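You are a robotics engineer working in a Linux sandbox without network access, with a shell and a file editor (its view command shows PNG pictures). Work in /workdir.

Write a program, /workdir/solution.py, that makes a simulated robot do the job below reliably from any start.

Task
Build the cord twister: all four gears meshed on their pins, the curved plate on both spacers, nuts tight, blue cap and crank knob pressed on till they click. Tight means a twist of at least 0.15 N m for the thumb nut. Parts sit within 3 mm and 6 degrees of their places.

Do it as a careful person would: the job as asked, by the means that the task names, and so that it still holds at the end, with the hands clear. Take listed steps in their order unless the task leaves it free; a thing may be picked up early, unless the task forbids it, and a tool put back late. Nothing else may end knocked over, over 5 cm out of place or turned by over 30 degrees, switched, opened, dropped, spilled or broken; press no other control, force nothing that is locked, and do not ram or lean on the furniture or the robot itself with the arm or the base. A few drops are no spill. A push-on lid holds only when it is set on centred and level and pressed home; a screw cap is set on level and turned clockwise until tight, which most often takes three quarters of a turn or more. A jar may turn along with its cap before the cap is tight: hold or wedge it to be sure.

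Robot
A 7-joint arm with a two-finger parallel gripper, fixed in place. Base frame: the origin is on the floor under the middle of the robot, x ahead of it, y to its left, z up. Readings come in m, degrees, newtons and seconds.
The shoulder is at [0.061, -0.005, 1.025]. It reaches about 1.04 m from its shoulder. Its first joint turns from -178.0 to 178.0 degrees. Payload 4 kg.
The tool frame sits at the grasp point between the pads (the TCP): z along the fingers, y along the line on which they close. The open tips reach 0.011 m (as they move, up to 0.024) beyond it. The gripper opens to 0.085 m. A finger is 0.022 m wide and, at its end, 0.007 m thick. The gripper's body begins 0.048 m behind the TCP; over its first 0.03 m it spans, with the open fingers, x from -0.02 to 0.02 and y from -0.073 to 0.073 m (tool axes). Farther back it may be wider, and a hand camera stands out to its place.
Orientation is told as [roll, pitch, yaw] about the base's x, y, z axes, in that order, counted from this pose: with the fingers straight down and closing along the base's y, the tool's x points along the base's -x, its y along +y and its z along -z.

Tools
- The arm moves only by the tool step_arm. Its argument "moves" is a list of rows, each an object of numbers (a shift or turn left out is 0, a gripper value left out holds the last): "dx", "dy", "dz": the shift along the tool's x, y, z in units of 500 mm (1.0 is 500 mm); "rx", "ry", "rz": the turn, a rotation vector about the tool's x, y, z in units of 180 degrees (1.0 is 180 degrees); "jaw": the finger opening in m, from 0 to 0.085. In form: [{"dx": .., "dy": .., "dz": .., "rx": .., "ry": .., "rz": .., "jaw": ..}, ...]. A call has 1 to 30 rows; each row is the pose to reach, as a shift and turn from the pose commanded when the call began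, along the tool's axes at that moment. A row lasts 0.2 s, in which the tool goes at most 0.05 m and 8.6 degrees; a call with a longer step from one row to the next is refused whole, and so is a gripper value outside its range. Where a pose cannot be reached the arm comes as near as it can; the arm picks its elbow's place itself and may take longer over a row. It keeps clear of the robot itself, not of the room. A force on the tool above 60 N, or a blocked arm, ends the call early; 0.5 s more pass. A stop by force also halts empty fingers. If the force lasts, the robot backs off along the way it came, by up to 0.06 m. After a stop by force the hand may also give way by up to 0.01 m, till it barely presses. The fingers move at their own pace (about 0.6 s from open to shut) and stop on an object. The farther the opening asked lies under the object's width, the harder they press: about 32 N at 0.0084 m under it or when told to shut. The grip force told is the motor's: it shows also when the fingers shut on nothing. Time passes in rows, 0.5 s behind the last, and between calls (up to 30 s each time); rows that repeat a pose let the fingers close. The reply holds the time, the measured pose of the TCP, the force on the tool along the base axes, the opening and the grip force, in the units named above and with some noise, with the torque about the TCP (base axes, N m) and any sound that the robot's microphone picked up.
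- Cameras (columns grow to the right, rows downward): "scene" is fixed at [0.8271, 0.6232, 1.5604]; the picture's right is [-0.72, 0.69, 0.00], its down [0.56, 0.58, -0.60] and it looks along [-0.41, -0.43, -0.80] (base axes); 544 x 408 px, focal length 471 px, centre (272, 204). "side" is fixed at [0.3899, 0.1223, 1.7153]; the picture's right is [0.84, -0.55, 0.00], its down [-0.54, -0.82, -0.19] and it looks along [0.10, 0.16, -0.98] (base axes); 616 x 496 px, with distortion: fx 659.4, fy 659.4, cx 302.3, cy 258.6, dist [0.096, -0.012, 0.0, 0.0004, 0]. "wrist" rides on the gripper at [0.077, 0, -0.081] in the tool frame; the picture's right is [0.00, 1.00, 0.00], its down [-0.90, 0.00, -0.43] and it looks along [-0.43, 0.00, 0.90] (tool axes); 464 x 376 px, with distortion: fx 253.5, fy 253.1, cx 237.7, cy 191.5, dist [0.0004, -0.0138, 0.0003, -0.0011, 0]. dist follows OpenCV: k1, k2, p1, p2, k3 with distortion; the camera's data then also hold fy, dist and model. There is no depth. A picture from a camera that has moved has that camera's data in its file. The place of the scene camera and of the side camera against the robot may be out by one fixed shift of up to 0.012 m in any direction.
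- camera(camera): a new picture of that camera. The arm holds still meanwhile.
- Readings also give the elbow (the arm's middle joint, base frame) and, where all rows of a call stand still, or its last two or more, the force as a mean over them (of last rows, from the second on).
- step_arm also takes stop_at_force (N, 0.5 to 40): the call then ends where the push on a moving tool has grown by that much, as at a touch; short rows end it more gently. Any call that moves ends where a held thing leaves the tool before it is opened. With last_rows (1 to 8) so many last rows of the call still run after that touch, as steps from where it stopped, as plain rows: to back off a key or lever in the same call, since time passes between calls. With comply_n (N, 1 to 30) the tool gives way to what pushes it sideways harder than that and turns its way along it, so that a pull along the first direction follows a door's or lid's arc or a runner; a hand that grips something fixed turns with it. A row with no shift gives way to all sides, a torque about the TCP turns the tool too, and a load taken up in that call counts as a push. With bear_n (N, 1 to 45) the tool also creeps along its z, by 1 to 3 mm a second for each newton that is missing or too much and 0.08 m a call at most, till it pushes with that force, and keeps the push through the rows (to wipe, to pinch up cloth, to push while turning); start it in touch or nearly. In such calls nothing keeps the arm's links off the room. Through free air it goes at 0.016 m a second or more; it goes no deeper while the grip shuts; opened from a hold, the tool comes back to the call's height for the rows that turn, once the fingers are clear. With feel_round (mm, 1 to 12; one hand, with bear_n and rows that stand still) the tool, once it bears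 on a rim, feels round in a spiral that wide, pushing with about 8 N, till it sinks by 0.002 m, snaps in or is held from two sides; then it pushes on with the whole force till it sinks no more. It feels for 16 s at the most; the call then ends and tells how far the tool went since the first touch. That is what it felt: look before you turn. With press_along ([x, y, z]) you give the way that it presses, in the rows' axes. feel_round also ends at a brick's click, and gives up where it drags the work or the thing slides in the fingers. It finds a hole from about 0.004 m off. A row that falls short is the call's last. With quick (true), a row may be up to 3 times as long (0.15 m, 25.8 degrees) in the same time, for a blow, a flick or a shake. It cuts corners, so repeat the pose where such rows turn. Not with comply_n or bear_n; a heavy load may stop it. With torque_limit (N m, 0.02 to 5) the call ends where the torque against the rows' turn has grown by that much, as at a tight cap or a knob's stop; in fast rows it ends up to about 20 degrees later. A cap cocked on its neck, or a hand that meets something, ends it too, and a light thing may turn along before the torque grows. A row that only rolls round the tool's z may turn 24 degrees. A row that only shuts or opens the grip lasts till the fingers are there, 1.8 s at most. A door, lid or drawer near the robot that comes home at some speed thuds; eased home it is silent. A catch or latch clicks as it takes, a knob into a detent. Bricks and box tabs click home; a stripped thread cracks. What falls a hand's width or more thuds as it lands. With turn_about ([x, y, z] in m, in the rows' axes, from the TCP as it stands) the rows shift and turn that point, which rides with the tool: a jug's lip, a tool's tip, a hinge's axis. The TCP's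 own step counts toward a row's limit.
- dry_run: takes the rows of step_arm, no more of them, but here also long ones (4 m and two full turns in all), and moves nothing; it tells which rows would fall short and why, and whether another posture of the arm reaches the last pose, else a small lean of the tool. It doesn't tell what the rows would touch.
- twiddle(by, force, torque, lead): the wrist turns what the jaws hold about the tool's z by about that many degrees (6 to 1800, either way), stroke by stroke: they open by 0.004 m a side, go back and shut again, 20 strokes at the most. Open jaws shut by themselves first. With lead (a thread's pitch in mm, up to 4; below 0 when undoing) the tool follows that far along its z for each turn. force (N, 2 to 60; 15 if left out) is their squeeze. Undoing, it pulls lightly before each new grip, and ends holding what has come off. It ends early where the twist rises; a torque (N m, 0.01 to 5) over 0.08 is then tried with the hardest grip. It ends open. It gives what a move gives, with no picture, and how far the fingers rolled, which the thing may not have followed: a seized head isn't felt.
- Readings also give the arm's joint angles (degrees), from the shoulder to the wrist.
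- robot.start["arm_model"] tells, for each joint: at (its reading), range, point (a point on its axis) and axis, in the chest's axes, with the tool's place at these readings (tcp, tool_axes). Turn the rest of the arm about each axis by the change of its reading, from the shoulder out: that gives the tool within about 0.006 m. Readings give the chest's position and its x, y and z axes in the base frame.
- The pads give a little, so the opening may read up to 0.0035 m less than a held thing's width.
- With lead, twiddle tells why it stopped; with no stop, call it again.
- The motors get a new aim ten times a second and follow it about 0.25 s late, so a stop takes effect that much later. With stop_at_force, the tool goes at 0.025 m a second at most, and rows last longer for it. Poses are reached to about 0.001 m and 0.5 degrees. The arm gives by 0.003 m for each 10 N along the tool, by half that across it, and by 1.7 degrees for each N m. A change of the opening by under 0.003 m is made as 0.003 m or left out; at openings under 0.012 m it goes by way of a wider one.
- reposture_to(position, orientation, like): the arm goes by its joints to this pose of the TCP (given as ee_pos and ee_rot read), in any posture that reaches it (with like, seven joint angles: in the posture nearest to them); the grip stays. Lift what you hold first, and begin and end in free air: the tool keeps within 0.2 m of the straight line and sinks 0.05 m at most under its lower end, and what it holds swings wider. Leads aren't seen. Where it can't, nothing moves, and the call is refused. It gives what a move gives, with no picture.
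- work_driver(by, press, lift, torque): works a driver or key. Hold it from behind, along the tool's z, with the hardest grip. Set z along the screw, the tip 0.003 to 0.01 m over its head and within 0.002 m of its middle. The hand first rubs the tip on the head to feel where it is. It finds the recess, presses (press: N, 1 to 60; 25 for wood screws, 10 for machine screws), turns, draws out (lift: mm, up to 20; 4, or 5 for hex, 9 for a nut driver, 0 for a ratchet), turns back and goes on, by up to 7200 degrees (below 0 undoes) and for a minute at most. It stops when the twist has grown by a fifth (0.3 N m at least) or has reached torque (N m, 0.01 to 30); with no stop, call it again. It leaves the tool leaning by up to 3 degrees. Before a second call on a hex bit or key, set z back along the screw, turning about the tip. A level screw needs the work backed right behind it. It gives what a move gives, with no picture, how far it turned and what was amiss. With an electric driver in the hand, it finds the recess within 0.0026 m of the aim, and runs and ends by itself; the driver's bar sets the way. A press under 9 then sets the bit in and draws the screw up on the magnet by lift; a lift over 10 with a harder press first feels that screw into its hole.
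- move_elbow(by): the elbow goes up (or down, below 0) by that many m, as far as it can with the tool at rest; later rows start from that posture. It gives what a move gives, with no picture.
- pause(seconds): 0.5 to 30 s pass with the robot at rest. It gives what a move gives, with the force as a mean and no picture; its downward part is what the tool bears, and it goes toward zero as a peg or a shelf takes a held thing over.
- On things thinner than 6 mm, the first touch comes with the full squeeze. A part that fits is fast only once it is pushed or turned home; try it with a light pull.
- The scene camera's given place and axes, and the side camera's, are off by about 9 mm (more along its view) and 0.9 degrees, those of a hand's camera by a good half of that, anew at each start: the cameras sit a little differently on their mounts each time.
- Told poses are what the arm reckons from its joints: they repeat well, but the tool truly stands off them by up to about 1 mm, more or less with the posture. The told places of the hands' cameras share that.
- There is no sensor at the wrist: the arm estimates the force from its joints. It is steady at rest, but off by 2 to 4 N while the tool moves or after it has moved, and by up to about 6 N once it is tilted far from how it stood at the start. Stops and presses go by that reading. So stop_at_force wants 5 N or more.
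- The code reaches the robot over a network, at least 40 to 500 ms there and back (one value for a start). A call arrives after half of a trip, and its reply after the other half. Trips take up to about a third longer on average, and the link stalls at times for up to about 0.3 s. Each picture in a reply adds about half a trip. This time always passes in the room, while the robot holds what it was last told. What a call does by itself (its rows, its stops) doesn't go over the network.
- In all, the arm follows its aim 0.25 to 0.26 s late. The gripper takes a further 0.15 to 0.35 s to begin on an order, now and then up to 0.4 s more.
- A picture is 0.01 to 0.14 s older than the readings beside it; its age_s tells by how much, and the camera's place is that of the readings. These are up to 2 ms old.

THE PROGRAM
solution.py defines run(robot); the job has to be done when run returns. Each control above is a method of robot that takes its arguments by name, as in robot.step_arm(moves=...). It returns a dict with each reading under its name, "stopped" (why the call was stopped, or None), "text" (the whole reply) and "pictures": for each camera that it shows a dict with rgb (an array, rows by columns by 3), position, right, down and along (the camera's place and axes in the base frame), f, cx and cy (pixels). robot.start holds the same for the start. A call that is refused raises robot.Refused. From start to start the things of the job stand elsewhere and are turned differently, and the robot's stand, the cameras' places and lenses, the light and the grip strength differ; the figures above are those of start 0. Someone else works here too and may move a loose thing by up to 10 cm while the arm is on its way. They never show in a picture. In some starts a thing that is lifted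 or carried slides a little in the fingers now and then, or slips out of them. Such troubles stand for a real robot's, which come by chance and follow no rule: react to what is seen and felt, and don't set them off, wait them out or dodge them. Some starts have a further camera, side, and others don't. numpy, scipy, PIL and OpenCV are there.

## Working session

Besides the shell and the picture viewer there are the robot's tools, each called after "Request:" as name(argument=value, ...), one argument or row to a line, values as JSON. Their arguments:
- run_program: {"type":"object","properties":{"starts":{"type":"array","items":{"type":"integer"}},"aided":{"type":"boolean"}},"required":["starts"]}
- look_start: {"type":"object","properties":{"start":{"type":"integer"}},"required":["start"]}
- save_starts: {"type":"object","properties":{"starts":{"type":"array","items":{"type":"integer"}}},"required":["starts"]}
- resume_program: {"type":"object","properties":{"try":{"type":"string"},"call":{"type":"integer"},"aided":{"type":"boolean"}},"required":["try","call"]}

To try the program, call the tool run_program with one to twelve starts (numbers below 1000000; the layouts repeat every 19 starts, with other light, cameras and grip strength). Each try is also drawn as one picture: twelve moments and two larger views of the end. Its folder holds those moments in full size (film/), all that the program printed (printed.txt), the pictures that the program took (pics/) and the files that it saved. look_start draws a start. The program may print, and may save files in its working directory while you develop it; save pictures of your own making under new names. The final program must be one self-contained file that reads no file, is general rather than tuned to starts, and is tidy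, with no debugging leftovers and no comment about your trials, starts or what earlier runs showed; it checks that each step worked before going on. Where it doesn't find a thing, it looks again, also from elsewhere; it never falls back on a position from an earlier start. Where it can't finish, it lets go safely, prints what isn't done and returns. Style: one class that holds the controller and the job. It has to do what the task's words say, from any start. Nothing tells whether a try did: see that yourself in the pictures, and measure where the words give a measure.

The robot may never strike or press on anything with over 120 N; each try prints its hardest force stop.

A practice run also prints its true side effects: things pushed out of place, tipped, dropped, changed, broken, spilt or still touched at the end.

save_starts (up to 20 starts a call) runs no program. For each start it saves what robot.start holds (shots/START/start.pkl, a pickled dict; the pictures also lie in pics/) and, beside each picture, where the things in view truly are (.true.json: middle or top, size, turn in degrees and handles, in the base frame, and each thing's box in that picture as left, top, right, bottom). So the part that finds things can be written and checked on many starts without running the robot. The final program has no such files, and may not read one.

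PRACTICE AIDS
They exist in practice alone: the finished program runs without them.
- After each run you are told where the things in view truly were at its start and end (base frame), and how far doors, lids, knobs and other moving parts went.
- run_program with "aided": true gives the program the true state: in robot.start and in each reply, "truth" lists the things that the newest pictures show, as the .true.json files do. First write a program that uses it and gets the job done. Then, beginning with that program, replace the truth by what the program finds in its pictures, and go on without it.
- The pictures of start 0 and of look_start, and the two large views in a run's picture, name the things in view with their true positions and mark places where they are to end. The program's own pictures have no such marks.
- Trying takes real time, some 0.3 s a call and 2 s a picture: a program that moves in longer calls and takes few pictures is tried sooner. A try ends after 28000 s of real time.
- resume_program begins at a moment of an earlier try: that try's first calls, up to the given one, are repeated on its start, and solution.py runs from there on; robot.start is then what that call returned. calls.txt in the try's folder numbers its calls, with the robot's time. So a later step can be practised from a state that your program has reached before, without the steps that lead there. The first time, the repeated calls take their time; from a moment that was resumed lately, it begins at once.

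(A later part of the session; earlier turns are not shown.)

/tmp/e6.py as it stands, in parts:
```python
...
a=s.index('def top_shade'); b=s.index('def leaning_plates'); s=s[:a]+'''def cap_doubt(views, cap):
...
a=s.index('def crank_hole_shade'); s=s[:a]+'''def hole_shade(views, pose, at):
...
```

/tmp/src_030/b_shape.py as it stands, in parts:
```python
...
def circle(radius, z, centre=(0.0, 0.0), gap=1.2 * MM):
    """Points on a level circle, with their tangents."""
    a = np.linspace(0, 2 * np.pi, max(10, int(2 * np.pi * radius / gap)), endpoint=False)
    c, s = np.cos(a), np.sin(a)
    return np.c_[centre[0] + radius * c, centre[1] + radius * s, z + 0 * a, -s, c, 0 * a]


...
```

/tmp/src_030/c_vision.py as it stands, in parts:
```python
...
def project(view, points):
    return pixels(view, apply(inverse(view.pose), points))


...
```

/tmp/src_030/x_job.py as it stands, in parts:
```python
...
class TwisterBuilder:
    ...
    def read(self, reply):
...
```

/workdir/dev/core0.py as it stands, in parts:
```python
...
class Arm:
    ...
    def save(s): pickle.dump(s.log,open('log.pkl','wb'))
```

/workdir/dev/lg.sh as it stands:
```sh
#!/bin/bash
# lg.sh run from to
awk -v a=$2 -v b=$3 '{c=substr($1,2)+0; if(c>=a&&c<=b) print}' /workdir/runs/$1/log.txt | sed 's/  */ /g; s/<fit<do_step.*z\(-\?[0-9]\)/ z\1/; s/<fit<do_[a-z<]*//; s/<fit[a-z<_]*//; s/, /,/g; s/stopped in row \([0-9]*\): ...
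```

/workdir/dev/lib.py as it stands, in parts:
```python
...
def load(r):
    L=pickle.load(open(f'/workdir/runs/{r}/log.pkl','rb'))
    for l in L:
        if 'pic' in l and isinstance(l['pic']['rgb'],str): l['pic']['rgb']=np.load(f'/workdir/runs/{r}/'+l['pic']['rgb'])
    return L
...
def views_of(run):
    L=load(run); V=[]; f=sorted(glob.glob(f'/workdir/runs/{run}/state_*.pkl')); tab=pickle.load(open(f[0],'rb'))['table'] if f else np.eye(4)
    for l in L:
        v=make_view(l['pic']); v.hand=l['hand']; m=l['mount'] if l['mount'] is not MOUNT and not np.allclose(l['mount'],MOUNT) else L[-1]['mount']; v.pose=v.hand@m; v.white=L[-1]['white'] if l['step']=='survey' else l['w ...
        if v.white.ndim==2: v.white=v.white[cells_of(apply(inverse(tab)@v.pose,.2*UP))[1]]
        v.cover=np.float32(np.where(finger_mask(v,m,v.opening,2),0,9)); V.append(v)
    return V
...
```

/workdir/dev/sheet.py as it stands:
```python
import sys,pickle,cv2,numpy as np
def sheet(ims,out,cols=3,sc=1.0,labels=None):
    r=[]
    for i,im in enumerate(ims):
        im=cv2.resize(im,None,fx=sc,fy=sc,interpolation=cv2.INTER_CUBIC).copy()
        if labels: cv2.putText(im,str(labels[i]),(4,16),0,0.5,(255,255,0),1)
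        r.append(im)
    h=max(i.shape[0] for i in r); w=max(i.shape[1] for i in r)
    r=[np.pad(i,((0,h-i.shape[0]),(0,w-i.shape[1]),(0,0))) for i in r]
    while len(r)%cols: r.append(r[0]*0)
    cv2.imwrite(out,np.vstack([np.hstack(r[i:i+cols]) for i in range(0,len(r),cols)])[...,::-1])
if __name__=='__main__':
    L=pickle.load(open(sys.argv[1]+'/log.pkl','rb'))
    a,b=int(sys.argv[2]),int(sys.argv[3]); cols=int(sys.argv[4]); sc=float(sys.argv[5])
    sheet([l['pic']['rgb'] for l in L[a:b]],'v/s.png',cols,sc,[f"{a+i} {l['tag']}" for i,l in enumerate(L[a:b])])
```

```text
truly, at the end (base frame, m): twister base middle [0.545, 0.359, 0.788], turned -136.0 degrees; big red gear middle [0.536, 0.367, 0.796], turned 132.0 degrees; white hook gear middle [0.535, 0.315, 0.805], turned -37.0 degrees; white hook gear middle [0.572, 0.33, 0.805], turned 9.0 degrees; white hook gear middle [0.589, 0.366, 0.805], turned 125.0 degrees; black spacer middle [0.496, 0.332, 0.788], turned 147.0 degrees; black spacer middle [0.574, 0.407, 0.788], turned -170.0 degrees; curved keeper plate middle [0.554, 0.349, 0.797], turned -136.0 degrees; thumb nut middle [0.573, 0.407, 0.814], turned -103.0 degrees; thumb nut middle [0.495, 0.332, 0.814], turned -165.0 degrees; blue hub cap middle [0.536, 0.367, 0.818], turned 29.0 degrees; crank knob middle [0.52, 0.386, 0.813], turned 112.0 degrees; grey felt board middle [0.555, 0.343, 0.76], turned -45.0 degrees; winder crank middle [0.711, 0.457, 0.837], turned to 0.0 degrees (shut 0.0, open 360.0); counter key middle [0.614, 0.518, 0.807], slid to -0.0 (shut 0.0, open 0.005); number wheel middle [0.595, 0.53, 0.777], turned to -0.0 degrees (shut 0.0, open 360.0)
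truly, parts that move: counter key slides from 0 (shut) to 5 (open) mm: -0 at the start, -0 to -0 on the way, -0 at the end; number wheel turns from 0 (shut) to 360 (open) degrees: -0 at the start, -0 to -0 on the way, -0 at the end; winder crank turns from 0 (shut) to 360 (open) degrees: 0 at the start, 0 to 0 on the way, 0 at the end; yellow weft row slides from 0 (shut) to 90 (open) mm: 60 at the start, 60 to 60 on the way, 60 at the end; winder spindle turns from 0 (shut) to 360 (open) degrees: 0 at the start, 0 to 0 on the way, 0 at the end; kitchen scale tare button slides from 0 (shut) to 2 (open) mm: -0 at the start, -0 to -0 on the way, -0 at the end
big red gear: test drop of the big red gear
white hook gear: test drop of the white hook gear
curved plate: test drop of the curved plate
blue hub cap: test drop of the blue hub cap
The cord twister is built.

start 357: the program ran to its end; ended at 962 s after 680 calls; force stops 0; side effects: none; picture: runs/030_start357/film.png
truly, at the start (base frame, m): twister base middle [0.569, 0.429, 0.788], turned -162.0 degrees; big red gear middle [0.477, 0.541, 0.773], turned 135.0 degrees; white hook gear middle [0.689, 0.372, 0.782], turned -45.0 degrees; white hook gear middle [0.717, 0.162, 0.773], turned 125.0 degrees; white hook gear middle [0.79, 0.241, 0.773], turned -141.0 degrees; black spacer middle [0.287, 0.511, 0.758], turned 43.0 degrees; black spacer middle [0.427, 0.487, 0.766], turned 120.0 degrees; curved keeper plate middle [0.718, 0.294, 0.77], turned -135.0 degrees; thumb nut middle [0.828, 0.279, 0.757], turned 178.0 degrees; thumb nut middle [0.611, 0.194, 0.759], turned 6.0 degrees; blue hub cap middle [0.442, 0.619, 0.766], turned -80.0 degrees; crank knob middle [0.254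, 0.54, 0.758], turned -125.0 degrees
truly, at the end (base frame, m): twister base middle [0.569, 0.43, 0.788], turned -162.0 degrees; big red gear middle [0.566, 0.441, 0.796], turned 118.0 degrees; white hook gear middle [0.611, 0.418, 0.805], turned -69.0 degrees; white hook gear middle [0.581, 0.392, 0.805], turned -114.0 degrees; white hook gear middle [0.542, 0.395, 0.805], turned -158.0 degrees; black spacer middle [0.615, 0.461, 0.788], turned -68.0 degrees; black spacer middle [0.513, 0.427, 0.788], turned 129.0 degrees; curved keeper plate middle [0.573, 0.417, 0.797], turned -162.0 degrees; thumb nut middle [0.513, 0.427, 0.814], turned 140.0 degrees; thumb nut middle [0.616, 0.461, 0.814], turned 137.0 degrees; blue hub cap middle [0.565, 0.441, 0.818], turned 168.0 degrees; crank knob middle [0.554, 0.462, 0.813], turned 100.0 degrees; grey felt board middle [0.555, 0.414, 0.76], turned -45.0 degrees; winder crank middle [0.711, 0.528, 0.837], turned to 0.0 degrees (shut 0.0, open 360.0); counter key middle [0.614, 0.589, 0.807], slid to -0.0 (shut 0.0, open 0.005); number wheel middle [0.595, 0.601, 0.777], turned to -0.0 degrees (shut 0.0, open 360.0)
truly, parts that move: counter key slides from 0 (shut) to 5 (open) mm: -0 at the start, -0 to -0 on the way, -0 at the end; number wheel turns from 0 (shut) to 360 (open) degrees: -0 at the start, -0 to -0 on the way, -0 at the end; winder crank turns from 0 (shut) to 360 (open) degrees: 0 at the start, 0 to 0 on the way, 0 at the end; winder spindle turns from 0 (shut) to 360 (open) degrees: 0 at the start, 0 to 0 on the way, 0 at the end; kitchen scale tare button slides from 0 (shut) to 2 (open) mm: -0 at the start, -0 to -0 on the way, -0 at the end; yellow weft row slides from 0 (shut) to 90 (open)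 mm: 60 at the start, 60 to 60 on the way, 60 at the end
curved plate: test drop of the curved plate
thumb nut: test drop of the thumb nut
crank knob: the crank knob isn't where it was
crank knob: test drop of the crank knob
The cord twister is built.

start 358: the program ran to its end; ended at 1056 s after 579 calls; force stops 0; side effects: tw hook3 on the floor; picture: runs/030_start358/film.png
truly, at the start (base frame, m): twister base middle [0.489, 0.419, 0.788], turned -45.0 degrees; big red gear middle [0.193, 0.555, 0.764], turned -100.0 degrees; white hook gear middle [0.62, 0.121, 0.773], turned -79.0 degrees; white hook gear middle [0.313, 0.465, 0.782], turned 18.0 degrees; white hook gear middle [0.44, 0.285, 0.777], turned 132.0 degrees; black spacer middle [0.425, 0.571, 0.766], turned 113.0 degrees; black spacer middle [0.575, 0.458, 0.766], turned 3.0 degrees; curved keeper plate middle [0.647, 0.294, 0.77], turned -135.0 degrees; thumb nut middle [0.735, 0.246, 0.757], turned 75.0 degrees; thumb nut middle [0.59, 0.198, 0.766], turned -45.0 degrees; blue hub cap middle [0.535, 0.497, 0.766], turned -124.0 degrees; crank knob middle [0.482, 0.576, 0.762], turned 9.0 degrees; grey felt board middle [0.484, 0.414, 0.76], turned -45.0 degrees
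truly, at the end (base frame, m): twister base middle [0.489, 0.419, 0.788], turned -45.0 degrees; big red gear middle [0.481, 0.411, 0.796], turned -135.0 degrees; white hook gear middle [0.517, 0.447, 0.805], turned -116.0 degrees; white hook gear middle [0.532, 0.41, 0.805], turned 164.0 degrees; white hook gear middle [0.345, -0.016, 0.023], turned -60.0 degrees; black spacer middle [0.425, 0.571, 0.766], turned 113.0 degrees; black spacer middle [0.575, 0.458, 0.766], turned 3.0 degrees; curved keeper plate middle [0.647, 0.294, 0.77], turned -135.0 degrees; thumb nut middle [0.735, 0.246, 0.757], turned 75.0 degrees; thumb nut middle [0.59, 0.198, 0.766], turned -45.0 degrees; blue hub cap middle [0.535, 0.497, 0.766], turned -124.0 degrees; crank knob middle [0.482, 0.576, 0.762], turned 9.0 degrees; grey felt board middle [0.484, 0.414, 0.76], turned -45.0 degrees; winder crank middle [0.64, 0.528, 0.837], turned to 0.0 degrees (shut 0.0, open 360.0); counter key middle [0.543, 0.589, 0.807], slid to -0.0 (shut 0.0, open 0.005); number wheel middle [0.524, 0.601, 0.777], turned to 0.0 degrees (shut 0.0, open 360.0)
truly, parts that move: counter key slides from 0 (shut) to 5 (open) mm: -0 at the start, -0 to -0 on the way, -0 at the end; number wheel turns from 0 (shut) to 360 (open) degrees: 0 at the start, 0 to 0 on the way, 0 at the end; winder crank turns from 0 (shut) to 360 (open) degrees: 0 at the start, 0 to 0 on the way, 0 at the end; yellow weft row slides from 0 (shut) to 90 (open) mm: 60 at the start, 60 to 60 on the way, 60 at the end; winder spindle turns from 0 (shut) to 360 (open) degrees: 0 at the start, 0 to 0 on the way, 0 at the end; kitchen scale tare button slides from 0 (shut) to 2 (open) mm: -0 at the start, -0 to -0 on the way, -0 at the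 end
big red gear: test drop of the big red gear
white hook gear: test drop of the white hook gear
white hook gear: no white hook gear was found that can be taken
white hook gear: no white hook gear was found that can be taken
white hook gear: no white hook gear was found that can be taken
white hook gear: no white hook gear was found that can be taken
white hook gear: no white hook gear was found that can be taken
white hook gear: no white hook gear was found that can be taken
white hook gear: no white hook gear was found that can be taken
white hook gear: no white hook gear was found that can be taken
white hook gear: no white hook gear was found that can be taken
Not done, as the white hook gear couldn't be fitted. Still to be fitted: white hook gear, black spacer, black spacer, curved plate, thumb nut, thumb nut, blue hub cap, crank knob.

start 359: the program ran to its end; ended at 1066 s after 753 calls; force stops 0; side effects: none; picture: runs/030_start359/film.png
truly, at the start (base frame, m): twister base middle [0.582, 0.166, 0.788], turned -177.0 degrees; big red gear middle [0.615, 0.285, 0.773], turned 90.0 degrees; white hook gear middle [0.659, 0.052, 0.782], turned 138.0 degrees; white hook gear middle [0.571, 0.056, 0.782], turned -30.0 degrees; white hook gear middle [0.461, 0.026, 0.777], turned 54.0 degrees; black spacer middle [0.495, 0.338, 0.766], turned -170.0 degrees; black spacer middle [0.555, 0.429, 0.757], turned -109.0 degrees; curved keeper plate middle [0.613, -0.06, 0.77], turned -180.0 degrees; thumb nut middle [0.491, 0.264, 0.766], turned -122.0 degrees; thumb nut middle [0.696, -0.157, 0.757], turned -44.0 degrees; blue hub cap middle [0.684, 0.38, 0.766], turned 17.0 degrees; crank knob middle [0.582, 0.388, 0.767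], turned 98.0 degrees; grey felt board middle [0.581, 0.14, 0.76], turned -90.0 degrees; winder crank middle [0.776, 0.12, 0.837], turned to 0.0 degrees (shut 0.0, open 360.0); counter key middle [0.75, 0.232, 0.807], slid to -0.0 (shut 0.0, open 0.005); number wheel middle [0.746, 0.254, 0.777], turned to -0.0 degrees (shut 0.0, open 360.0)
truly, at the end (base frame, m): twister base middle [0.582, 0.166, 0.788], turned -177.0 degrees; big red gear middle [0.581, 0.178, 0.796], turned 134.0 degrees; white hook gear middle [0.547, 0.14, 0.805], turned 76.0 degrees; white hook gear middle [0.619, 0.143, 0.805], turned 166.0 degrees; white hook gear middle [0.584, 0.126, 0.805], turned -22.0 degrees; black spacer middle [0.527, 0.178, 0.788], turned 122.0 degrees; black spacer middle [0.635, 0.184, 0.788], turned 142.0 degrees; curved keeper plate middle [0.583, 0.153, 0.797], turned -177.0 degrees; thumb nut middle [0.527, 0.178, 0.814], turned 86.0 degrees; thumb nut middle [0.635, 0.183, 0.814], turned 137.0 degrees; blue hub cap middle [0.581, 0.178, 0.818], turned -80.0 degrees; crank knob middle [0.564, 0.196, 0.813], turned 105.0 degrees; grey felt board middle [0.581, 0.14, 0.76], turned -90.0 degrees; winder crank middle [0.776, 0.12, 0.837], turned to 0.0 degrees (shut 0.0, open 360.0); counter key middle [0.75, 0.232, 0.807], slid to -0.0 (shut 0.0, open 0.005); number wheel middle [0.746, 0.254, 0.777], turned to -0.0 degrees (shut 0.0, open 360.0)
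truly, parts that move: winder crank turns from 0 (shut) to 360 (open) degrees: 0 at the start, 0 to 0 on the way, 0 at the end; counter key slides from 0 (shut) to 5 (open) mm: -0 at the start, -0 to -0 on the way, -0 at the end; number wheel turns from 0 (shut) to 360 (open) degrees: -0 at the start, -0 to -0 on the way, -0 at the end; winder spindle turns from 0 (shut) to 360 (open) degrees: 0 at the start, 0 to 0 on the way, 0 at the end; yellow weft row slides from 0 (shut) to 90 (open) mm: 60 at the start, 60 to 60 on the way, 60 at the end; kitchen scale tare button slides from 0 (shut) to 2 (open) mm: -0 at the start, -0 to -0 on the way, -0 at the end
big red gear: test drop of the big red gear
big red gear: no big red gear was found that can be taken
big red gear: no big red gear was found that can be taken
big red gear: no big red gear was found that can be taken
white hook gear: test drop of the white hook gear
black spacer: test drop of the black spacer
blue hub cap: test drop of the blue hub cap
The cord twister is built.

start 360: the program ran to its end; ended at 979 s after 668 calls; force stops 0; side effects: none; picture: runs/030_start360/film.png
truly, at the start (base frame, m): twister base middle [0.528, 0.313, 0.788], turned -44.0 degrees; big red gear middle [0.451, 0.485, 0.773], turned -41.0 degrees; white hook gear middle [0.657, 0.346, 0.778], turned 142.0 degrees; white hook gear middle [0.46, 0.233, 0.782], turned 67.0 degrees; white hook gear middle [0.52, 0.146, 0.778], turned 154.0 degrees; black spacer middle [0.351, 0.373, 0.766], turned -43.0 degrees; black spacer middle [0.267, 0.452, 0.757], turned -15.0 degrees; curved keeper plate middle [0.688, 0.19, 0.77], turned -134.0 degrees; thumb nut middle [0.617, 0.381, 0.762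], turned -45.0 degrees; thumb nut middle [0.424, 0.283, 0.766], turned -75.0 degrees; blue hub cap middle [0.298, 0.548, 0.757], turned -33.0 degrees; crank knob middle [0.43, 0.659, 0.759], turned -99.0 degrees
truly, at the end (base frame, m): twister base middle [0.528, 0.312, 0.788], turned -44.0 degrees; big red gear middle [0.52, 0.303, 0.796], turned -133.0 degrees; white hook gear middle [0.555, 0.341, 0.805], turned 139.0 degrees; white hook gear middle [0.519, 0.355, 0.805], turned 111.0 degrees; white hook gear middle [0.572, 0.304, 0.805], turned 55.0 degrees; black spacer middle [0.557, 0.265, 0.788], turned -126.0 degrees; black spacer middle [0.479, 0.339, 0.788], turned 81.0 degrees; curved keeper plate middle [0.538, 0.322, 0.797], turned -44.0 degrees; thumb nut middle [0.479, 0.339, 0.814], turned 64.0 degrees; thumb nut middle [0.557, 0.264, 0.814], turned -64.0 degrees; blue hub cap middle [0.52, 0.304, 0.818], turned 14.0 degrees; crank knob middle [0.503, 0.286, 0.813], turned -31.0 degrees; grey felt board middle [0.524, 0.307, 0.76], turned -44.0 degrees; winder crank middle [0.676, 0.422, 0.837], turned to 0.0 degrees (shut 0.0, open 360.0); counter key middle [0.578, 0.482, 0.807], slid to -0.0 (shut 0.0, open 0.005); number wheel middle [0.56, 0.495, 0.777], turned to -0.0 degrees (shut 0.0, open 360.0)
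truly, parts that move: counter key slides from 0 (shut) to 5 (open) mm: -0 at the start, -0 to -0 on the way, -0 at the end; number wheel turns from 0 (shut) to 360 (open) degrees: -0 at the start, -0 to -0 on the way, -0 at the end; winder crank turns from 0 (shut) to 360 (open) degrees: 0 at the start, 0 to 0 on the way, 0 at the end; winder spindle turns from 0 (shut) to 360 (open) degrees: 0 at the start, 0 to 0 on the way, 0 at the end; kitchen scale tare button slides from 0 (shut) to 2 (open) mm: -0 at the start, -0 to -0 on the way, -0 at the end; yellow weft row slides from 0 (shut) to 90 (open) mm: 60 at the start, 60 to 60 on the way, 60 at the end
white hook gear: test drop of the white hook gear
curved plate: test drop of the curved plate
blue hub cap: test drop of the blue hub cap
crank knob: test drop of the crank knob
The cord twister is built.

start 361: the program ran to its end; ended at 1280 s after 936 calls; force stops 0; side effects: none; picture: runs/030_start361/film.png
truly, at the start (base frame, m): twister base middle [0.525, 0.383, 0.788], turned -45.0 degrees; big red gear middle [0.442, 0.601, 0.773], turned -62.0 degrees; white hook gear middle [0.614, 0.304, 0.782], turned 165.0 degrees; white hook gear middle [0.738, 0.176, 0.773], turned -89.0 degrees; white hook gear middle [0.472, 0.259, 0.778], turned -40.0 degrees; black spacer middle [0.66, 0.4, 0.757], turned -173.0 degrees; black spacer middle [0.416, 0.482, 0.766], turned 80.0 degrees; curved keeper plate middle [0.682, 0.258, 0.77], turned -135.0 degrees; thumb nut middle [0.351, 0.382, 0.758], turned -17.0 degrees; thumb nut middle [0.56, 0.204, 0.766], turned -58.0 degrees; blue hub cap middle [0.295, 0.455, 0.766], turned -131.0 degrees; crank knob middle [0.528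, 0.539, 0.758], turned 61.0 degrees; grey felt board middle [0.52, 0.379, 0.76], turned -45.0 degrees; winder crank middle [0.676, 0.492, 0.837], turned to 0.0 degrees (shut 0.0, open 360.0); counter key middle [0.578, 0.553, 0.807], slid to -0.0 (shut 0.0, open 0.005)
truly, at the end (base frame, m): twister base middle [0.525, 0.384, 0.788], turned -45.0 degrees; big red gear middle [0.517, 0.375, 0.796], turned -125.0 degrees; white hook gear middle [0.553, 0.412, 0.805], turned 4.0 degrees; white hook gear middle [0.568, 0.375, 0.805], turned 64.0 degrees; white hook gear middle [0.516, 0.427, 0.805], turned -167.0 degrees; black spacer middle [0.476, 0.412, 0.788], turned 115.0 degrees; black spacer middle [0.553, 0.335, 0.788], turned 129.0 degrees; curved keeper plate middle [0.534, 0.393, 0.797], turned -45.0 degrees; thumb nut middle [0.476, 0.411, 0.814], turned -105.0 degrees; thumb nut middle [0.552, 0.335, 0.814], turned 22.0 degrees; blue hub cap middle [0.516, 0.375, 0.818], turned -144.0 degrees; crank knob middle [0.503, 0.355, 0.813], turned -11.0 degrees; grey felt board middle [0.52, 0.379, 0.76], turned -45.0 degrees; winder crank middle [0.676, 0.492, 0.837], turned to 0.0 degrees (shut 0.0, open 360.0); counter key middle [0.603, 0.598, 0.807], slid to -0.0 (shut 0.0, open 0.005); number wheel middle [0.582, 0.606, 0.777], turned to 0.0 degrees (shut 0.0, open 360.0)
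truly, parts that move: winder crank turns from 0 (shut) to 360 (open) degrees: 0 at the start, 0 to 0 on the way, 0 at the end; counter key slides from 0 (shut) to 5 (open) mm: -0 at the start, -0 to -0 on the way, -0 at the end; number wheel turns from 0 (shut) to 360 (open) degrees: -0 at the start, -0 to -0 on the way, 0 at the end; yellow weft row slides from 0 (shut) to 90 (open) mm: 60 at the start, 60 to 60 on the way, 60 at the end; winder spindle turns from 0 (shut) to 360 (open) degrees: 0 at the start, 0 to 0.1 on the way, 0.1 at the end; kitchen scale tare button slides from 0 (shut) to 2 (open) mm: -0 at the start, -0 to -0 on the way, -0 at the end
white hook gear: test drop of the white hook gear
white hook gear: test drop of the white hook gear
black spacer: test drop of the black spacer
blue hub cap: test drop of the blue hub cap
crank knob: the fingers missed the crank knob
crank knob: the fingers met something beside the crank knob
crank knob: the fingers met something beside the crank knob
The cord twister is built.

start 362: the program ran to its end; ended at 1475 s after 1025 calls; force stops 0; side effects: none; picture: runs/030_start362/film.png
truly, at the start (base frame, m): twister base middle [0.525, 0.383, 0.788], turned -45.0 degrees; big red gear middle [0.409, 0.491, 0.773], turned 16.0 degrees; white hook gear middle [0.461, 0.29, 0.782], turned -55.0 degrees; white hook gear middle [0.572, 0.202, 0.782], turned -33.0 degrees; white hook gear middle [0.748, 0.169, 0.773], turned -139.0 degrees; black spacer middle [0.246, 0.506, 0.757], turned 12.0 degrees; black spacer middle [0.377, 0.651, 0.757], turned -154.0 degrees; curved keeper plate middle [0.682, 0.258, 0.77], turned -135.0 degrees; thumb nut middle [0.642, 0.129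, 0.762], turned 46.0 degrees; thumb nut middle [0.595, 0.462, 0.761], turned -30.0 degrees; blue hub cap middle [0.351, 0.437, 0.766], turned 71.0 degrees; crank knob middle [0.433, 0.35, 0.767], turned 63.0 degrees
truly, at the end (base frame, m): twister base middle [0.526, 0.383, 0.788], turned -45.0 degrees; big red gear middle [0.518, 0.374, 0.796], turned -147.0 degrees; white hook gear middle [0.518, 0.426, 0.805], turned 102.0 degrees; white hook gear middle [0.57, 0.374, 0.805], turned 150.0 degrees; white hook gear middle [0.555, 0.41, 0.805], turned -57.0 degrees; black spacer middle [0.478, 0.41, 0.788], turned 72.0 degrees; black spacer middle [0.554, 0.333, 0.788], turned 30.0 degrees; curved keeper plate middle [0.536, 0.391, 0.797], turned -46.0 degrees; thumb nut middle [0.554, 0.334, 0.814], turned 98.0 degrees; thumb nut middle [0.478, 0.41, 0.814], turned 4.0 degrees; blue hub cap middle [0.518, 0.374, 0.818], turned 30.0 degrees; crank knob middle [0.498, 0.361, 0.813], turned -138.0 degrees; grey felt board middle [0.521, 0.379, 0.76], turned -45.0 degrees; winder crank middle [0.676, 0.492, 0.837], turned to 0.0 degrees (shut 0.0, open 360.0); counter key middle [0.578, 0.553, 0.807], slid to -0.0 (shut 0.0, open 0.005); number wheel middle [0.56, 0.566, 0.777], turned to -0.0 degrees (shut 0.0, open 360.0)
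truly, parts that move: counter key slides from 0 (shut) to 5 (open) mm: -0 at the start, -0 to -0 on the way, -0 at the end; number wheel turns from 0 (shut) to 360 (open) degrees: -0 at the start, -0 to -0 on the way, -0 at the end; winder crank turns from 0 (shut) to 360 (open) degrees: 0 at the start, 0 to 0 on the way, 0 at the end; yellow weft row slides from 0 (shut) to 90 (open) mm: 60 at the start, 60 to 60 on the way, 60 at the end; winder spindle turns from 0 (shut) to 360 (open) degrees: 0 at the start, 0 to 0 on the way, 0 at the end; kitchen scale tare button slides from 0 (shut) to 2 (open) mm: -0 at the start, -0 to -0 on the way, -0 at the end
white hook gear: test drop of the white hook gear
white hook gear: the white hook gear didn't go down
white hook gear: the white hook gear isn't where it was
white hook gear: test drop of the white hook gear
black spacer: test drop of the black spacer
black spacer: test drop of the black spacer
curved plate: test drop of the curved plate
thumb nut: test drop of the thumb nut
blue hub cap: test drop of the blue hub cap
The cord twister is built.

start 363: the program ran to its end; ended at 1004 s after 691 calls; force stops 0; side effects: none; picture: runs/030_start363/film.png
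truly, at the start (base frame, m): twister base middle [0.525, 0.383, 0.788], turned -45.0 degrees; big red gear middle [0.272, 0.564, 0.764], turned 40.0 degrees; white hook gear middle [0.675, 0.363, 0.782], turned 138.0 degrees; white hook gear middle [0.331, 0.419, 0.782], turned -133.0 degrees; white hook gear middle [0.61, 0.459, 0.778], turned 162.0 degrees; black spacer middle [0.382, 0.659, 0.757], turned 25.0 degrees; black spacer middle [0.34, 0.628, 0.757], turned -172.0 degrees; curved keeper plate middle [0.682, 0.258, 0.77], turned -135.0 degrees; thumb nut middle [0.755, 0.19, 0.757], turned 75.0 degrees; thumb nut middle [0.655, 0.149, 0.761], turned -8.0 degrees; blue hub cap middle [0.421, 0.538, 0.766], turned 159.0 degrees; crank knob middle [0.546, 0.494, 0.765], turned 47.0 degrees
truly, at the end (base frame, m): twister base middle [0.525, 0.383, 0.788], turned -45.0 degrees; big red gear middle [0.516, 0.375, 0.796], turned -142.0 degrees; white hook gear middle [0.553, 0.412, 0.805], turned 6.0 degrees; white hook gear middle [0.516, 0.427, 0.805], turned -165.0 degrees; white hook gear middle [0.568, 0.375, 0.805], turned 104.0 degrees; black spacer middle [0.552, 0.335, 0.788], turned 58.0 degrees; black spacer middle [0.476, 0.411, 0.788], turned -70.0 degrees; curved keeper plate middle [0.534, 0.392, 0.797], turned -45.0 degrees; thumb nut middle [0.552, 0.335, 0.814], turned -149.0 degrees; thumb nut middle [0.476, 0.411, 0.814], turned 142.0 degrees; blue hub cap middle [0.516, 0.375, 0.818], turned -179.0 degrees; crank knob middle [0.497, 0.36, 0.813], turned -114.0 degrees; grey felt board middle [0.52, 0.379, 0.76], turned -45.0 degrees; winder crank middle [0.676, 0.492, 0.837], turned to 0.0 degrees (shut 0.0, open 360.0); counter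 key middle [0.578, 0.553, 0.807], slid to -0.0 (shut 0.0, open 0.005); number wheel middle [0.56, 0.566, 0.777], turned to -0.0 degrees (shut 0.0, open 360.0)
truly, parts that move: counter key slides from 0 (shut) to 5 (open) mm: -0 at the start, -0 to -0 on the way, -0 at the end; number wheel turns from 0 (shut) to 360 (open) degrees: -0 at the start, -0 to -0 on the way, -0 at the end; winder crank turns from 0 (shut) to 360 (open) degrees: 0 at the start, 0 to 0 on the way, 0 at the end; yellow weft row slides from 0 (shut) to 90 (open) mm: 60 at the start, 60 to 60 on the way, 60 at the end; winder spindle turns from 0 (shut) to 360 (open) degrees: 0 at the start, 0 to 0 on the way, 0 at the end; kitchen scale tare button slides from 0 (shut) to 2 (open) mm: -0 at the start, -0 to -0 on the way, -0 at the end
white hook gear: test drop of the white hook gear
white hook gear: the white hook gear slipped out of the fingers
curved plate: test drop of the curved plate
blue hub cap: test drop of the blue hub cap
The cord twister is built.

start 364: the program ran to its end; ended at 2047 s after 1440 calls; force stops 0; side effects: tw crank on the floor; picture: runs/030_start364/film.png
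truly, at the start (base frame, m): twister base middle [0.601, 0.303, 0.788], turned -44.0 degrees; big red gear middle [0.482, 0.562, 0.77], turned -162.0 degrees; white hook gear middle [0.504, 0.245, 0.782], turned -73.0 degrees; white hook gear middle [0.684, 0.21, 0.782], turned -44.0 degrees; white hook gear middle [0.593, 0.172, 0.782], turned 98.0 degrees; black spacer middle [0.712, 0.323, 0.766], turned 162.0 degrees; black spacer middle [0.438, 0.464, 0.766], turned -49.0 degrees; curved keeper plate middle [0.76, 0.179, 0.77], turned -134.0 degrees; thumb nut middle [0.671, 0.362, 0.766], turned -120.0 degrees; thumb nut middle [0.667, 0.093, 0.766], turned -30.0 degrees; blue hub cap middle [0.617, 0.411, 0.766], turned -166.0 degrees; crank knob middle [0.372, 0.488, 0.758], turned -67.0 degrees; grey felt board middle [0.596, 0.298, 0.76], turned -44.0 degrees; counter key middle [0.649, 0.483, 0.807], slid to -0.0 (shut 0.0, open 0.005)
truly, at the end (base frame, m): twister base middle [0.601, 0.303, 0.788], turned -44.0 degrees; big red gear middle [0.593, 0.294, 0.796], turned -141.0 degrees; white hook gear middle [0.592, 0.346, 0.805], turned 22.0 degrees; white hook gear middle [0.645, 0.295, 0.805], turned 74.0 degrees; white hook gear middle [0.629, 0.332, 0.805], turned 84.0 degrees; black spacer middle [0.552, 0.33, 0.788], turned 173.0 degrees; black spacer middle [0.629, 0.255, 0.788], turned 48.0 degrees; curved keeper plate middle [0.61, 0.313, 0.797], turned -44.0 degrees; thumb nut middle [0.63, 0.255, 0.814], turned 133.0 degrees; thumb nut middle [0.552, 0.33, 0.814], turned 143.0 degrees; blue hub cap middle [0.593, 0.294, 0.818], turned -129.0 degrees; crank knob middle [0.077, 0.236, 0.009], turned -107.0 degrees; counter key middle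 [0.649, 0.483, 0.807], slid to -0.0 (shut 0.0, open 0.005); number wheel middle [0.63, 0.495, 0.777], turned to -0.0 degrees (shut 0.0, open 360.0); grey felt board middle [0.596, 0.298, 0.76], turned -44.0 degrees; row counter middle [0.636, 0.495, 0.775], turned -45.0 degrees
truly, parts that move: counter key slides from 0 (shut) to 5 (open) mm: -0 at the start, -0 to -0 on the way, -0 at the end; number wheel turns from 0 (shut) to 360 (open) degrees: -0 at the start, -0 to -0 on the way, -0 at the end; winder crank turns from 0 (shut) to 360 (open) degrees: 0 at the start, 0 to 0 on the way, 0 at the end; winder spindle turns from 0 (shut) to 360 (open) degrees: 0 at the start, 0 to 0 on the way, 0 at the end; kitchen scale tare button slides from 0 (shut) to 2 (open) mm: -0 at the start, -0 to -0 on the way, -0 at the end; yellow weft row slides from 0 (shut) to 90 (open) mm: 60 at the start, 60 to 60 on the way, 60 at the end
white hook gear: test drop of the white hook gear
black spacer: test drop of the black spacer
black spacer: test drop of the black spacer
black spacer: the black spacer isn't where it was
black spacer: the black spacer isn't where it was
thumb nut: test drop of the thumb nut
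thumb nut: the thumb nut slipped out of the fingers
thumb nut: the thumb nut isn't where it was
blue hub cap: test drop of the blue hub cap
crank knob: test drop of the crank knob
crank knob: no crank knob was found that can be taken
crank knob: no crank knob was found that can be taken
crank knob: no crank knob was found that can be taken
crank knob: no crank knob was found that can be taken
crank knob: no crank knob was found that can be taken
crank knob: no crank knob was found that can be taken
crank knob: no crank knob was found that can be taken
crank knob: no crank knob was found that can be taken
Not done, as the crank knob couldn't be fitted. Still to be fitted: crank knob.
```

```bash
cd /workdir; grep -n "STEP thumb\|RECOVER" runs/030_start353/log.txt | head; c=$(grep "STEP thumb nut 1" runs/030_start353/log.txt | awk '{print substr($1,2)}'); c0=$(grep "STEP thumb nut 0" runs/030_start353/log.txt | awk '{print substr($1,2)}'); dev/lg.sh 030_start353 $c0 $((c0+190)) 190 | grep -v "sweep\|close_views" | head -90
```

```text
117:c126 t220 #### RECOVER 1
336:c339 t546 ==== STEP thumb nut 0 real 1075
355:c358 t577 #### RECOVER 1
397:c412 t654 #### RECOVER 2
484:c506 t790 ==== STEP thumb nut 1 real 1441
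492:c515 t803 #### RECOVER 1
525:c563 t870 #### RECOVER 2
554:c605 t924 #### RECOVER 3
598:c670 t1019 #### RECOVER 4
632:c719 t1090 #### RECOVER 5
c339 t546 REFIT True [57. 66. 68. 66. 63. 66.] [0.1 0. 0. ] yaw -0.4 phase 0.2
c339 t546 SEEN p101 curved plate 0.79 [-0.2 -0.3 0.3] err [-0.8 -0.1 0.1] tilt 3/3 yaw 0.2
c339 t546 ==== STEP thumb nut 0 real 1075
c348 t561 LOCATE p103 thumb nut 0.86 merit 1.61 err [0.1 0.6 0.3] tilt 0/0
c348 t561 PLAN 1.00 9/3 > 10/-77 gap 11.00 fit t0 w27
c349 t565 . travel<reach_for z62.1 F [0.5,-0.2,-1.4] w85.1 q [1,51,0,65,0,51,4] 
c350 t566 . travel<reach_for z61.9 F [0.2,-1.1,-1.1] w37.5 q [5,60,-1,45,0,64,4] 
c351 t568 . travel<reach_for z47.7 F [-0.6,0.3,-1.2] w37.5 q [5,61,-1,45,0,63,4] 
c353 t569 . reach_for<pick z12.6 F [0.4,-0.4,-1.0] w37.5 q [5,64,-1,44,0,60,4] 
c354 t571 . reach_for<pick<pick z-4.1 F [-0.8,-0.6,0.6] w37.5 q [5,65,-1,46,0,57,4] 
c355 t572 . set_jaw<pick<pick z-3.7 F [-0.5,-0.7,0.9] w26.9 q [5,65,-1,46,0,57,4] 
c356 t574 . pick<pick z11.4 F [0.2,-0.4,-3.0] w26.9 q [5,64,-1,46,0,59,4] 
c356 t574 PICK p105 0.79 moved [ 0.1 0.2 -0. ] err [0.2 0.8 0.3] tilt 0/0 w 26.9 miss [-0.5 1. 0.1] [-0. 0.3 0.1]
c357 t575 . travel<start_on z65.4 F [0.6,-0.3,-2.6] w26.9 q [5,61,-1,42,0,65,4] 
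c358 t577 . travel<start_on z87.7 F [0.4,-0.2,-1.6] w0.0 q [31,46,12,71,-2,56,-48] stopped in row 6: the held thing left the tool; the commanded pose is 
c358 t577 #### RECOVER 1
c359 t578 . rise<recover<recover z93.9 F [0.0,-1.1,-1.6] w0.0 q [31,45,12,70,-2,57,-48] 
c385 t598 REFIT True [68. 63. 66. 68. 74. 57.] [-0.3 -0.1 0.1] yaw 0.3 phase -0.1
c385 t598 STOCK cap:71/78@440,346 nut:66/77@517,218 knob:52/77@405,469 nut:48/74@581,223 nut:25/39@451,488
c393 t626 REFIT True [55. 65. 69. 62. 61. 63.] [-0. 0.1 0. ] yaw -0.4 phase 0.2
c393 t626 SEEN p121 thumb nut 0.10 [ 2.2 0.5 -2.2] err [-27.7 80.5 34.6] tilt 9/90
c402 t636 LOCATE p123 thumb nut 0.78 merit 1.44 err [0.3 0.8 0.9] tilt 14/13
c402 t636 PLAN 1.29 -24/-158 > -9/17 gap 11.00 fit t0 w27
c403 t640 . travel<reach_for z62.8 F [1.5,-1.9,-0.9] w85.1 q [18,27,0,115,-2,25,9] 
c404 t645 . travel<reach_for z62.3 F [0.8,-1.3,-1.5] w37.5 q [30,29,18,119,-64,23,-91] 
c405 t646 . travel<reach_for z46.5 F [-1.3,0.8,0.0] w37.5 q [28,31,15,120,-69,20,-85] 
c407 t648 . reach_for<pick z14.2 F [-1.0,-0.7,0.3] w37.5 q [25,36,10,118,-80,17,-76] 
c408 t649 . reach_for<pick<pick z-2.2 F [1.0,0.0,0.9] w37.5 q [23,38,7,119,-89,15,-66] 
c409 t651 . set_jaw<pick<pick z-2.2 F [1.1,-0.1,1.0] w26.5 q [23,38,7,119,-89,15,-66] 
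c410 t652 . pick<pick z13.1 F [0.2,0.5,-3.1] w26.5 q [24,36,9,118,-81,17,-74] 
c410 t652 PICK p125 0.70 moved [-0.5 -0.5 -0.1] err [-0.2 0.3 0.9] tilt 14/13 w 26.5 miss [ 0.6 -0.5 -0.2] [-0.2 -0.2 0. ]
c411 t653 . travel<start_on z67.1 F [0.1,0.0,-1.4] w15.2 q [33,30,21,117,-63,25,-94] 
c412 t654 . travel<start_on z66.7 F [0.0,-0.1,-1.7] w0.0 q [33,30,21,117,-63,25,-94] heard: thud / stopped in row 1: the held thing left the tool; the commanded pose is 
c412 t654 #### RECOVER 2
c413 t655 . rise<recover<recover z94.4 F [0.2,0.8,-0.6] w0.0 q [36,27,25,115,-56,29,-101] heard: thud,thud
c439 t676 REFIT True [65. 61. 59. 66. 69. 60.] [0. 0. 0.] yaw 0.2 phase -0.0
c439 t676 STOCK cap:70/79@440,346 knob:62/78@405,469 nut:49/69@581,223 nut:31/37@451,488
c448 t707 REFIT True [51. 61. 69. 64. 62. 61.] [0. 0.1 0.1] yaw -0.3 phase 0.1
c448 t707 SEEN p141 thumb nut 0.11 [ 2.5 0.5 -1.5] err [-28.1 80. 35.5] tilt 8/90
c457 t718 LOCATE p143 thumb nut 0.71 merit 1.19 err [-0.7 0.5 0.9] tilt 90/90
c457 t718 PLAN 1.70 0/69 > 0/105 gap 11.00 stage t90 w27
c458 t723 . travel<reach_for z61.4 F [0.1,-0.8,-0.1] w37.5 q [13,47,-19,75,16,60,58] 
c459 t724 . travel<reach_for z58.7 F [0.2,-0.7,-0.2] w37.5 q [13,48,-19,75,16,59,58] 
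c461 t726 . reach_for<pick z26.0 F [0.0,-0.2,-0.4] w37.5 q [14,50,-17,77,17,55,56] 
c462 t727 . reach_for<pick<pick z7.2 F [1.0,-0.2,-0.1] w37.5 q [14,52,-17,77,17,52,56] 
c463 t729 . set_jaw<pick<pick z7.4 F [3.1,-1.4,-1.6] w25.3 q [14,51,-17,77,17,52,56] 
c464 t730 . pick<pick z22.3 F [1.0,-0.2,-2.6] w25.3 q [14,50,-18,77,17,54,56] 
c464 t730 PICK p145 0.72 moved [ 0.1 0.3 -0.1] err [-0.5 0.8 0.8] tilt 90/90 w 25.3 miss [ 0.4 0.8 -0.3] [-0.2 0.2 -0. ]
c465 t731 . travel<set_down z68.4 F [2.0,0.0,-1.5] w25.3 q [13,47,-19,75,16,60,57] 
c466 t733 . travel<set_down z67.7 F [0.2,-0.6,-1.3] w25.3 q [-1,56,-24,57,20,70,93] 
c467 t734 . travel<set_down z32.6 F [1.2,0.6,0.6] w25.3 q [-1,57,-23,60,22,65,92] 
c468 t734 HOLD p146 0.72 slid 0.69 far 1.11 [-0.8 -0.2 -0.1] [-0. -0.8 -0.9] err [0.2 0.6 0.5] tilt 91/90
c469 t736 . set_down z15.2 F [0.3,-0.3,0.7] w25.3 q [-1,59,-23,60,21,63,92] 
c470 t738 . set_down z7.7 F [0.4,-1.6,2.0] w25.3 q [-1,60,-23,60,21,63,92] 
c471 t739 . set_jaw<release<set_down z7.0 F [0.7,-0.2,-1.1] w34.0 q [-1,60,-23,60,21,63,92] 
c472 t740 . set_down z37.1 F [2.1,-0.4,-0.9] w34.0 q [-1,58,-23,59,21,67,92] 
c479 t748 LOCATE p148 thumb nut 0.76 merit 2.00 err [-0.1 -0.2 0.4] tilt 90/90
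c479 t748 PLAN 2.70 60/-76 > -29/54 gap 11.00 fit t0 w27
c480 t753 . travel<reach_for z57.9 F [-2.3,-1.5,-1.6] w37.5 q [61,77,58,63,3,65,-101] 
c481 t754 . travel<reach_for z32.3 F [-2.2,-0.8,-1.5] w37.5 q [61,79,57,64,2,63,-102] 
c483 t756 . reach_for<pick z23.2 F [-0.7,0.3,-2.1] w37.5 q [58,79,57,65,2,60,-102] 
c484 t758 . reach_for<pick<pick z-0.7 F [-0.7,-0.1,-2.9] w37.5 q [57,82,56,63,2,59,-103] 
c485 t759 . set_jaw<pick<pick z-0.5 F [-0.8,-1.1,-3.3] w24.8 q [57,82,56,63,2,59,-103] 
c486 t760 . pick<pick z14.6 F [-2.1,-1.2,-3.4] w24.8 q [57,80,57,64,2,60,-103] 
c486 t760 PICK p150 0.70 moved [ 0.6 0.1 -0.1] err [ 0.6 -0.1 0.4] tilt 90/90 w 24.8 miss [-0.7 -0.5 -0.5] [0.2 0. 0.1]
c487 t762 . travel<start_on z60.7 F [-2.0,-0.6,-3.8] w24.8 q [58,76,58,65,3,62,-100] 
c488 t766 . travel<start_on z97.7 F [1.2,-1.8,-1.6] w24.8 q [45,65,7,35,14,100,46] 
c489 t766 REFIT True [60. 68.] [ 0.1 -1. 0.5] yaw -0.1 phase -0.2
c490 t768 . start_on z65.5 F [0.6,-2.0,0.4] w24.8 q [45,66,6,38,14,96,44] 
c491 t768 HOLD p152 0.35 slid 0.67 SLID far 2.62 [ 2.1 -0.3 0.1] [0. 2.7 0. ] err [ 0.3 -0.1 -0. ] tilt 3/1
c491 t768 REFIT True [66. 68.] [ 0.4 0.1 -0. ] yaw -0.5 phase 0.5
c492 t770 . dip<feel_for_pin z60.1 F [0.5,-2.0,-0.5] w24.8 q [45,69,7,34,15,100,44] 
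c493 t771 . dip<feel_for_pin z54.3 F [0.1,-0.3,-0.6] w24.8 q [46,69,7,35,15,99,44] 
c493 t771 gap 6.6 [-0. 0.3]
c493 t771 gap 6.6 [-0. 0.3]
c493 t771 gap 6.6 [-0. 0.3]
c494 t772 . rest_nut z53.3 F [0.5,-0.5,0.4] w24.8 q [46,69,7,35,15,98,44] 
c494 t772 gap 5.6 [-0.1 0. ]
c494 t772 gap 5.6 [-0.1 0. ]
c495 t773 . rest_nut z53.3 F [-0.2,-1.2,3.1] w24.8 q [46,69,7,35,15,98,44] 
c495 t773 gap 5.6 [-0.1 0. ]
c496 t774 . set_jaw<release z51.8 F [0.4,-1.1,-0.5] w33.1 q [46,69,7,35,15,98,44] 
c497 t776 . fit<do_step<do_step z82.9 F [0.5,-1.3,-3.9] w33.1 q [45,67,7,33,15,102,45] 
c506 t790 REFIT True [54. 63. 71. 62. 62. 64.] [-0.1 0. -0.3] yaw 0.1 phase -0.4
c506 t790 SEEN p155 thumb nut 0.83 [ 0.4 -0.3 5.4] err [-0.6 0.2 -0.4] tilt 3/0
c506 t790 ==== STEP thumb nut 1 real 1441
c515 t803 LOCATE p157 thumb nut 0.40 merit 0.69 err [-101.9 176.4 -50.9] tilt 0/0
c515 t803 #### RECOVER 1
c516 t808 . rise<recover<recover z81.3 F [0.2,0.7,-1.1] w85.1 q [45,37,-1,90,0,40,5] 
```

```bash
cd /workdir; export OMP_NUM_THREADS=1; sed -n 355,420p runs/030_start353/calls.txt | grep -E "^ *(356|357|358|409|410|411|412|413)\b" | cut -c1-400; python3 - <<'EOF'
import pickle
L=pickle.load(open('/workdir/runs/030_start353/log.pkl','rb')); last=None
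for i,l in enumerate(L):
    for t in l['truth'] or []:
        if t['name']=='winder crank' and str(t)!=last: last=str(t); print(i,l['call'],t)
EOF
grep -l "slipped" runs/*/printed.txt | wc -l; grep -H "left the tool" runs/0[12][0-9]_*/log.txt runs/030*/log.txt | grep -v "^.*TESTDROP" | sed 's/runs.//; s/.log.txt//; s/  */ /g; s/<fit<do[a-z_<]*//; s/F \[[^]]*\]//; s/q \[[^]]*\]//; s/: the held thing.*//' | cut -c1-120 | head -80
```

```text
356 574.0 s step_arm
357 575.2 s step_arm
358 577.1 s step_arm
409 650.6 s step_arm
410 652.1 s step_arm
411 653.3 s step_arm
412 653.8 s step_arm
413 654.9 s step_arm
1 4 {'name': 'winder crank', 'centre': [0.746, 0.422, 0.837], 'handles': [[0.738, 0.413, 0.846]], 'moves': 'turns', 'axis': [0.71, 0.71, 0.0], 'pivot': [0.78, 0.456, 0.808], 'now': 0.0, 'shut_open': [0.0, 360.0]}
274 772 {'name': 'winder crank', 'centre': [0.739, 0.429, 0.835], 'handles': [[0.728, 0.423, 0.843]], 'moves': 'turns', 'axis': [0.71, 0.71, 0.0], 'pivot': [0.78, 0.456, 0.808], 'now': -22.0, 'shut_open': [0.0, 360.0]}
27
011_start1:c245 t325 . start_on z70.2  w0.0  stopped in row 2
011_start5:c649 t816 . set_jaw<pick<pick z2.9  w0.0  stopped in row 1
012_start121:c322 t526 . travel<start_on<fit z93.9  w0.0  stopped in row 7
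012_start122:c464 t680 . travel<set_down<fit z61.1  w41.6  stopped in row 2
012_start122:c591 t830 . pick<pick z6.0  w0.0  stopped in row 3
016_start190:c528 t1166 . pick<pick z6.7  w43.3  stopped in row 4
016_start190:c572 t1217 . travel<set_down<fit z30.2  w0.0  stopped in row 3
016_start192:c54 t95 . travel<start_on<fit z96.0  w0.0  stopped in row 15
016_start198:c467 t1068 . drag<drag z18.9  w13.2  stopped in row 4
017_start222:c368 t617 . pick<pick z15.4  w0.0  stopped in row 4
017_start226:c221 t356 . travel<start_on<fit z84.3  w0.0  stopped in row 6
023_start229:c203 t327 . travel<start_on<fit z93.3  w0.0  stopped in row 17
023_start230:c320 t582 . travel<start_on<fit z74.9  w0.0  stopped in row 6
023_start232:c53 t96 . travel<start_on<fit z76.0  w0.0  stopped in row 2
023_start232:c129 t226 . travel<start_on<fit z76.8  w0.0  stopped in row 2
023_start234:c311 t522 . travel<start_on<fit z81.0  w0.0  stopped in row 4
023_start235:c439 t979 . reposture<travel<start_on z191.5  w0.0  heard: thud, thud / stopped
025_start318:c881 t1811 . travel<set_down<set_aside z86.7  w0.0  heard: thud, thud / stopped in row 20
026_start322:c504 t1077 . travel<start_on<fit z100.2  w0.0  stopped in row 8
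028_start326:c299 t534 . pick<pick<fit z37.6  w0.0  stopped in row 3
028_start326:c761 t1300 . reposture<travel<start_on z155.6  w0.0  heard: thud / stopped
028_start327:c201 t428 . travel<set_down z71.0  w0.0  stopped in row 9
028_start330:c349 t480 . travel<start_on z63.4  w0.0  stopped in row 1
028_start332:c450 t747 . travel<start_on z77.3  w0.0  stopped in row 8
028_start336:c53 t119 . travel<start_on z85.2  w0.0  stopped in row 1
028_start336:c530 t1094 . travel<start_on z83.3  w0.0  stopped in row 7
029_start341:c92 t183 . travel<start_on z89.0  w0.0  stopped in row 2
029_start343:c825 t1407 . pick<pick<fit z21.8  w0.0  stopped in row 4
029_start350:c494 t765 . travel<start_on z79.2  w0.0  stopped in row 5
029_start350:c676 t1032 . drag<drag<fit z17.3  w14.0  stopped in row 3
030_start353:c358 t577 . travel<start_on z87.7  w0.0  stopped in row 6
030_start353:c412 t654 . travel<start_on z66.7  w0.0  heard: thud / stopped in row 1
030_start363:c197 t317 . travel<set_down z74.9  w0.0  stopped in row 16
030_start364:c744 t1101 . pick<pick<fit z59.6  w0.0  stopped in row 4
```

```bash
cd /workdir; export OMP_NUM_THREADS=1; cat > /tmp/t.py <<'EOF'
exec(open('/workdir/dev/lib.py').read())
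from PIL import Image
V=views_of('030_start353'); c=np.array([.738,.413,.846]); ims=[]
for lo,hi in ((0,40),(359,386),(413,440),(516,545)):
    B=[v for v in V if lo<=v.l['call']<=hi and v.l['tag']=='sweep']; v=min(B,key=lambda v:np.linalg.norm(v.pose[:3,3]-c))
    im=v.rgb.astype(np.uint8).copy(); cv2.circle(im,tuple(project(v,c).astype(int).tolist()),4,(0,255,0),1); ims.append(im); print(v.l['call'])
Image.fromarray(np.vstack([np.hstack(ims[:2]),np.hstack(ims[2:])])).save('/workdir/v/a.png')
EOF
python3 /tmp/t.py
```

```text
18
373
427
531
```

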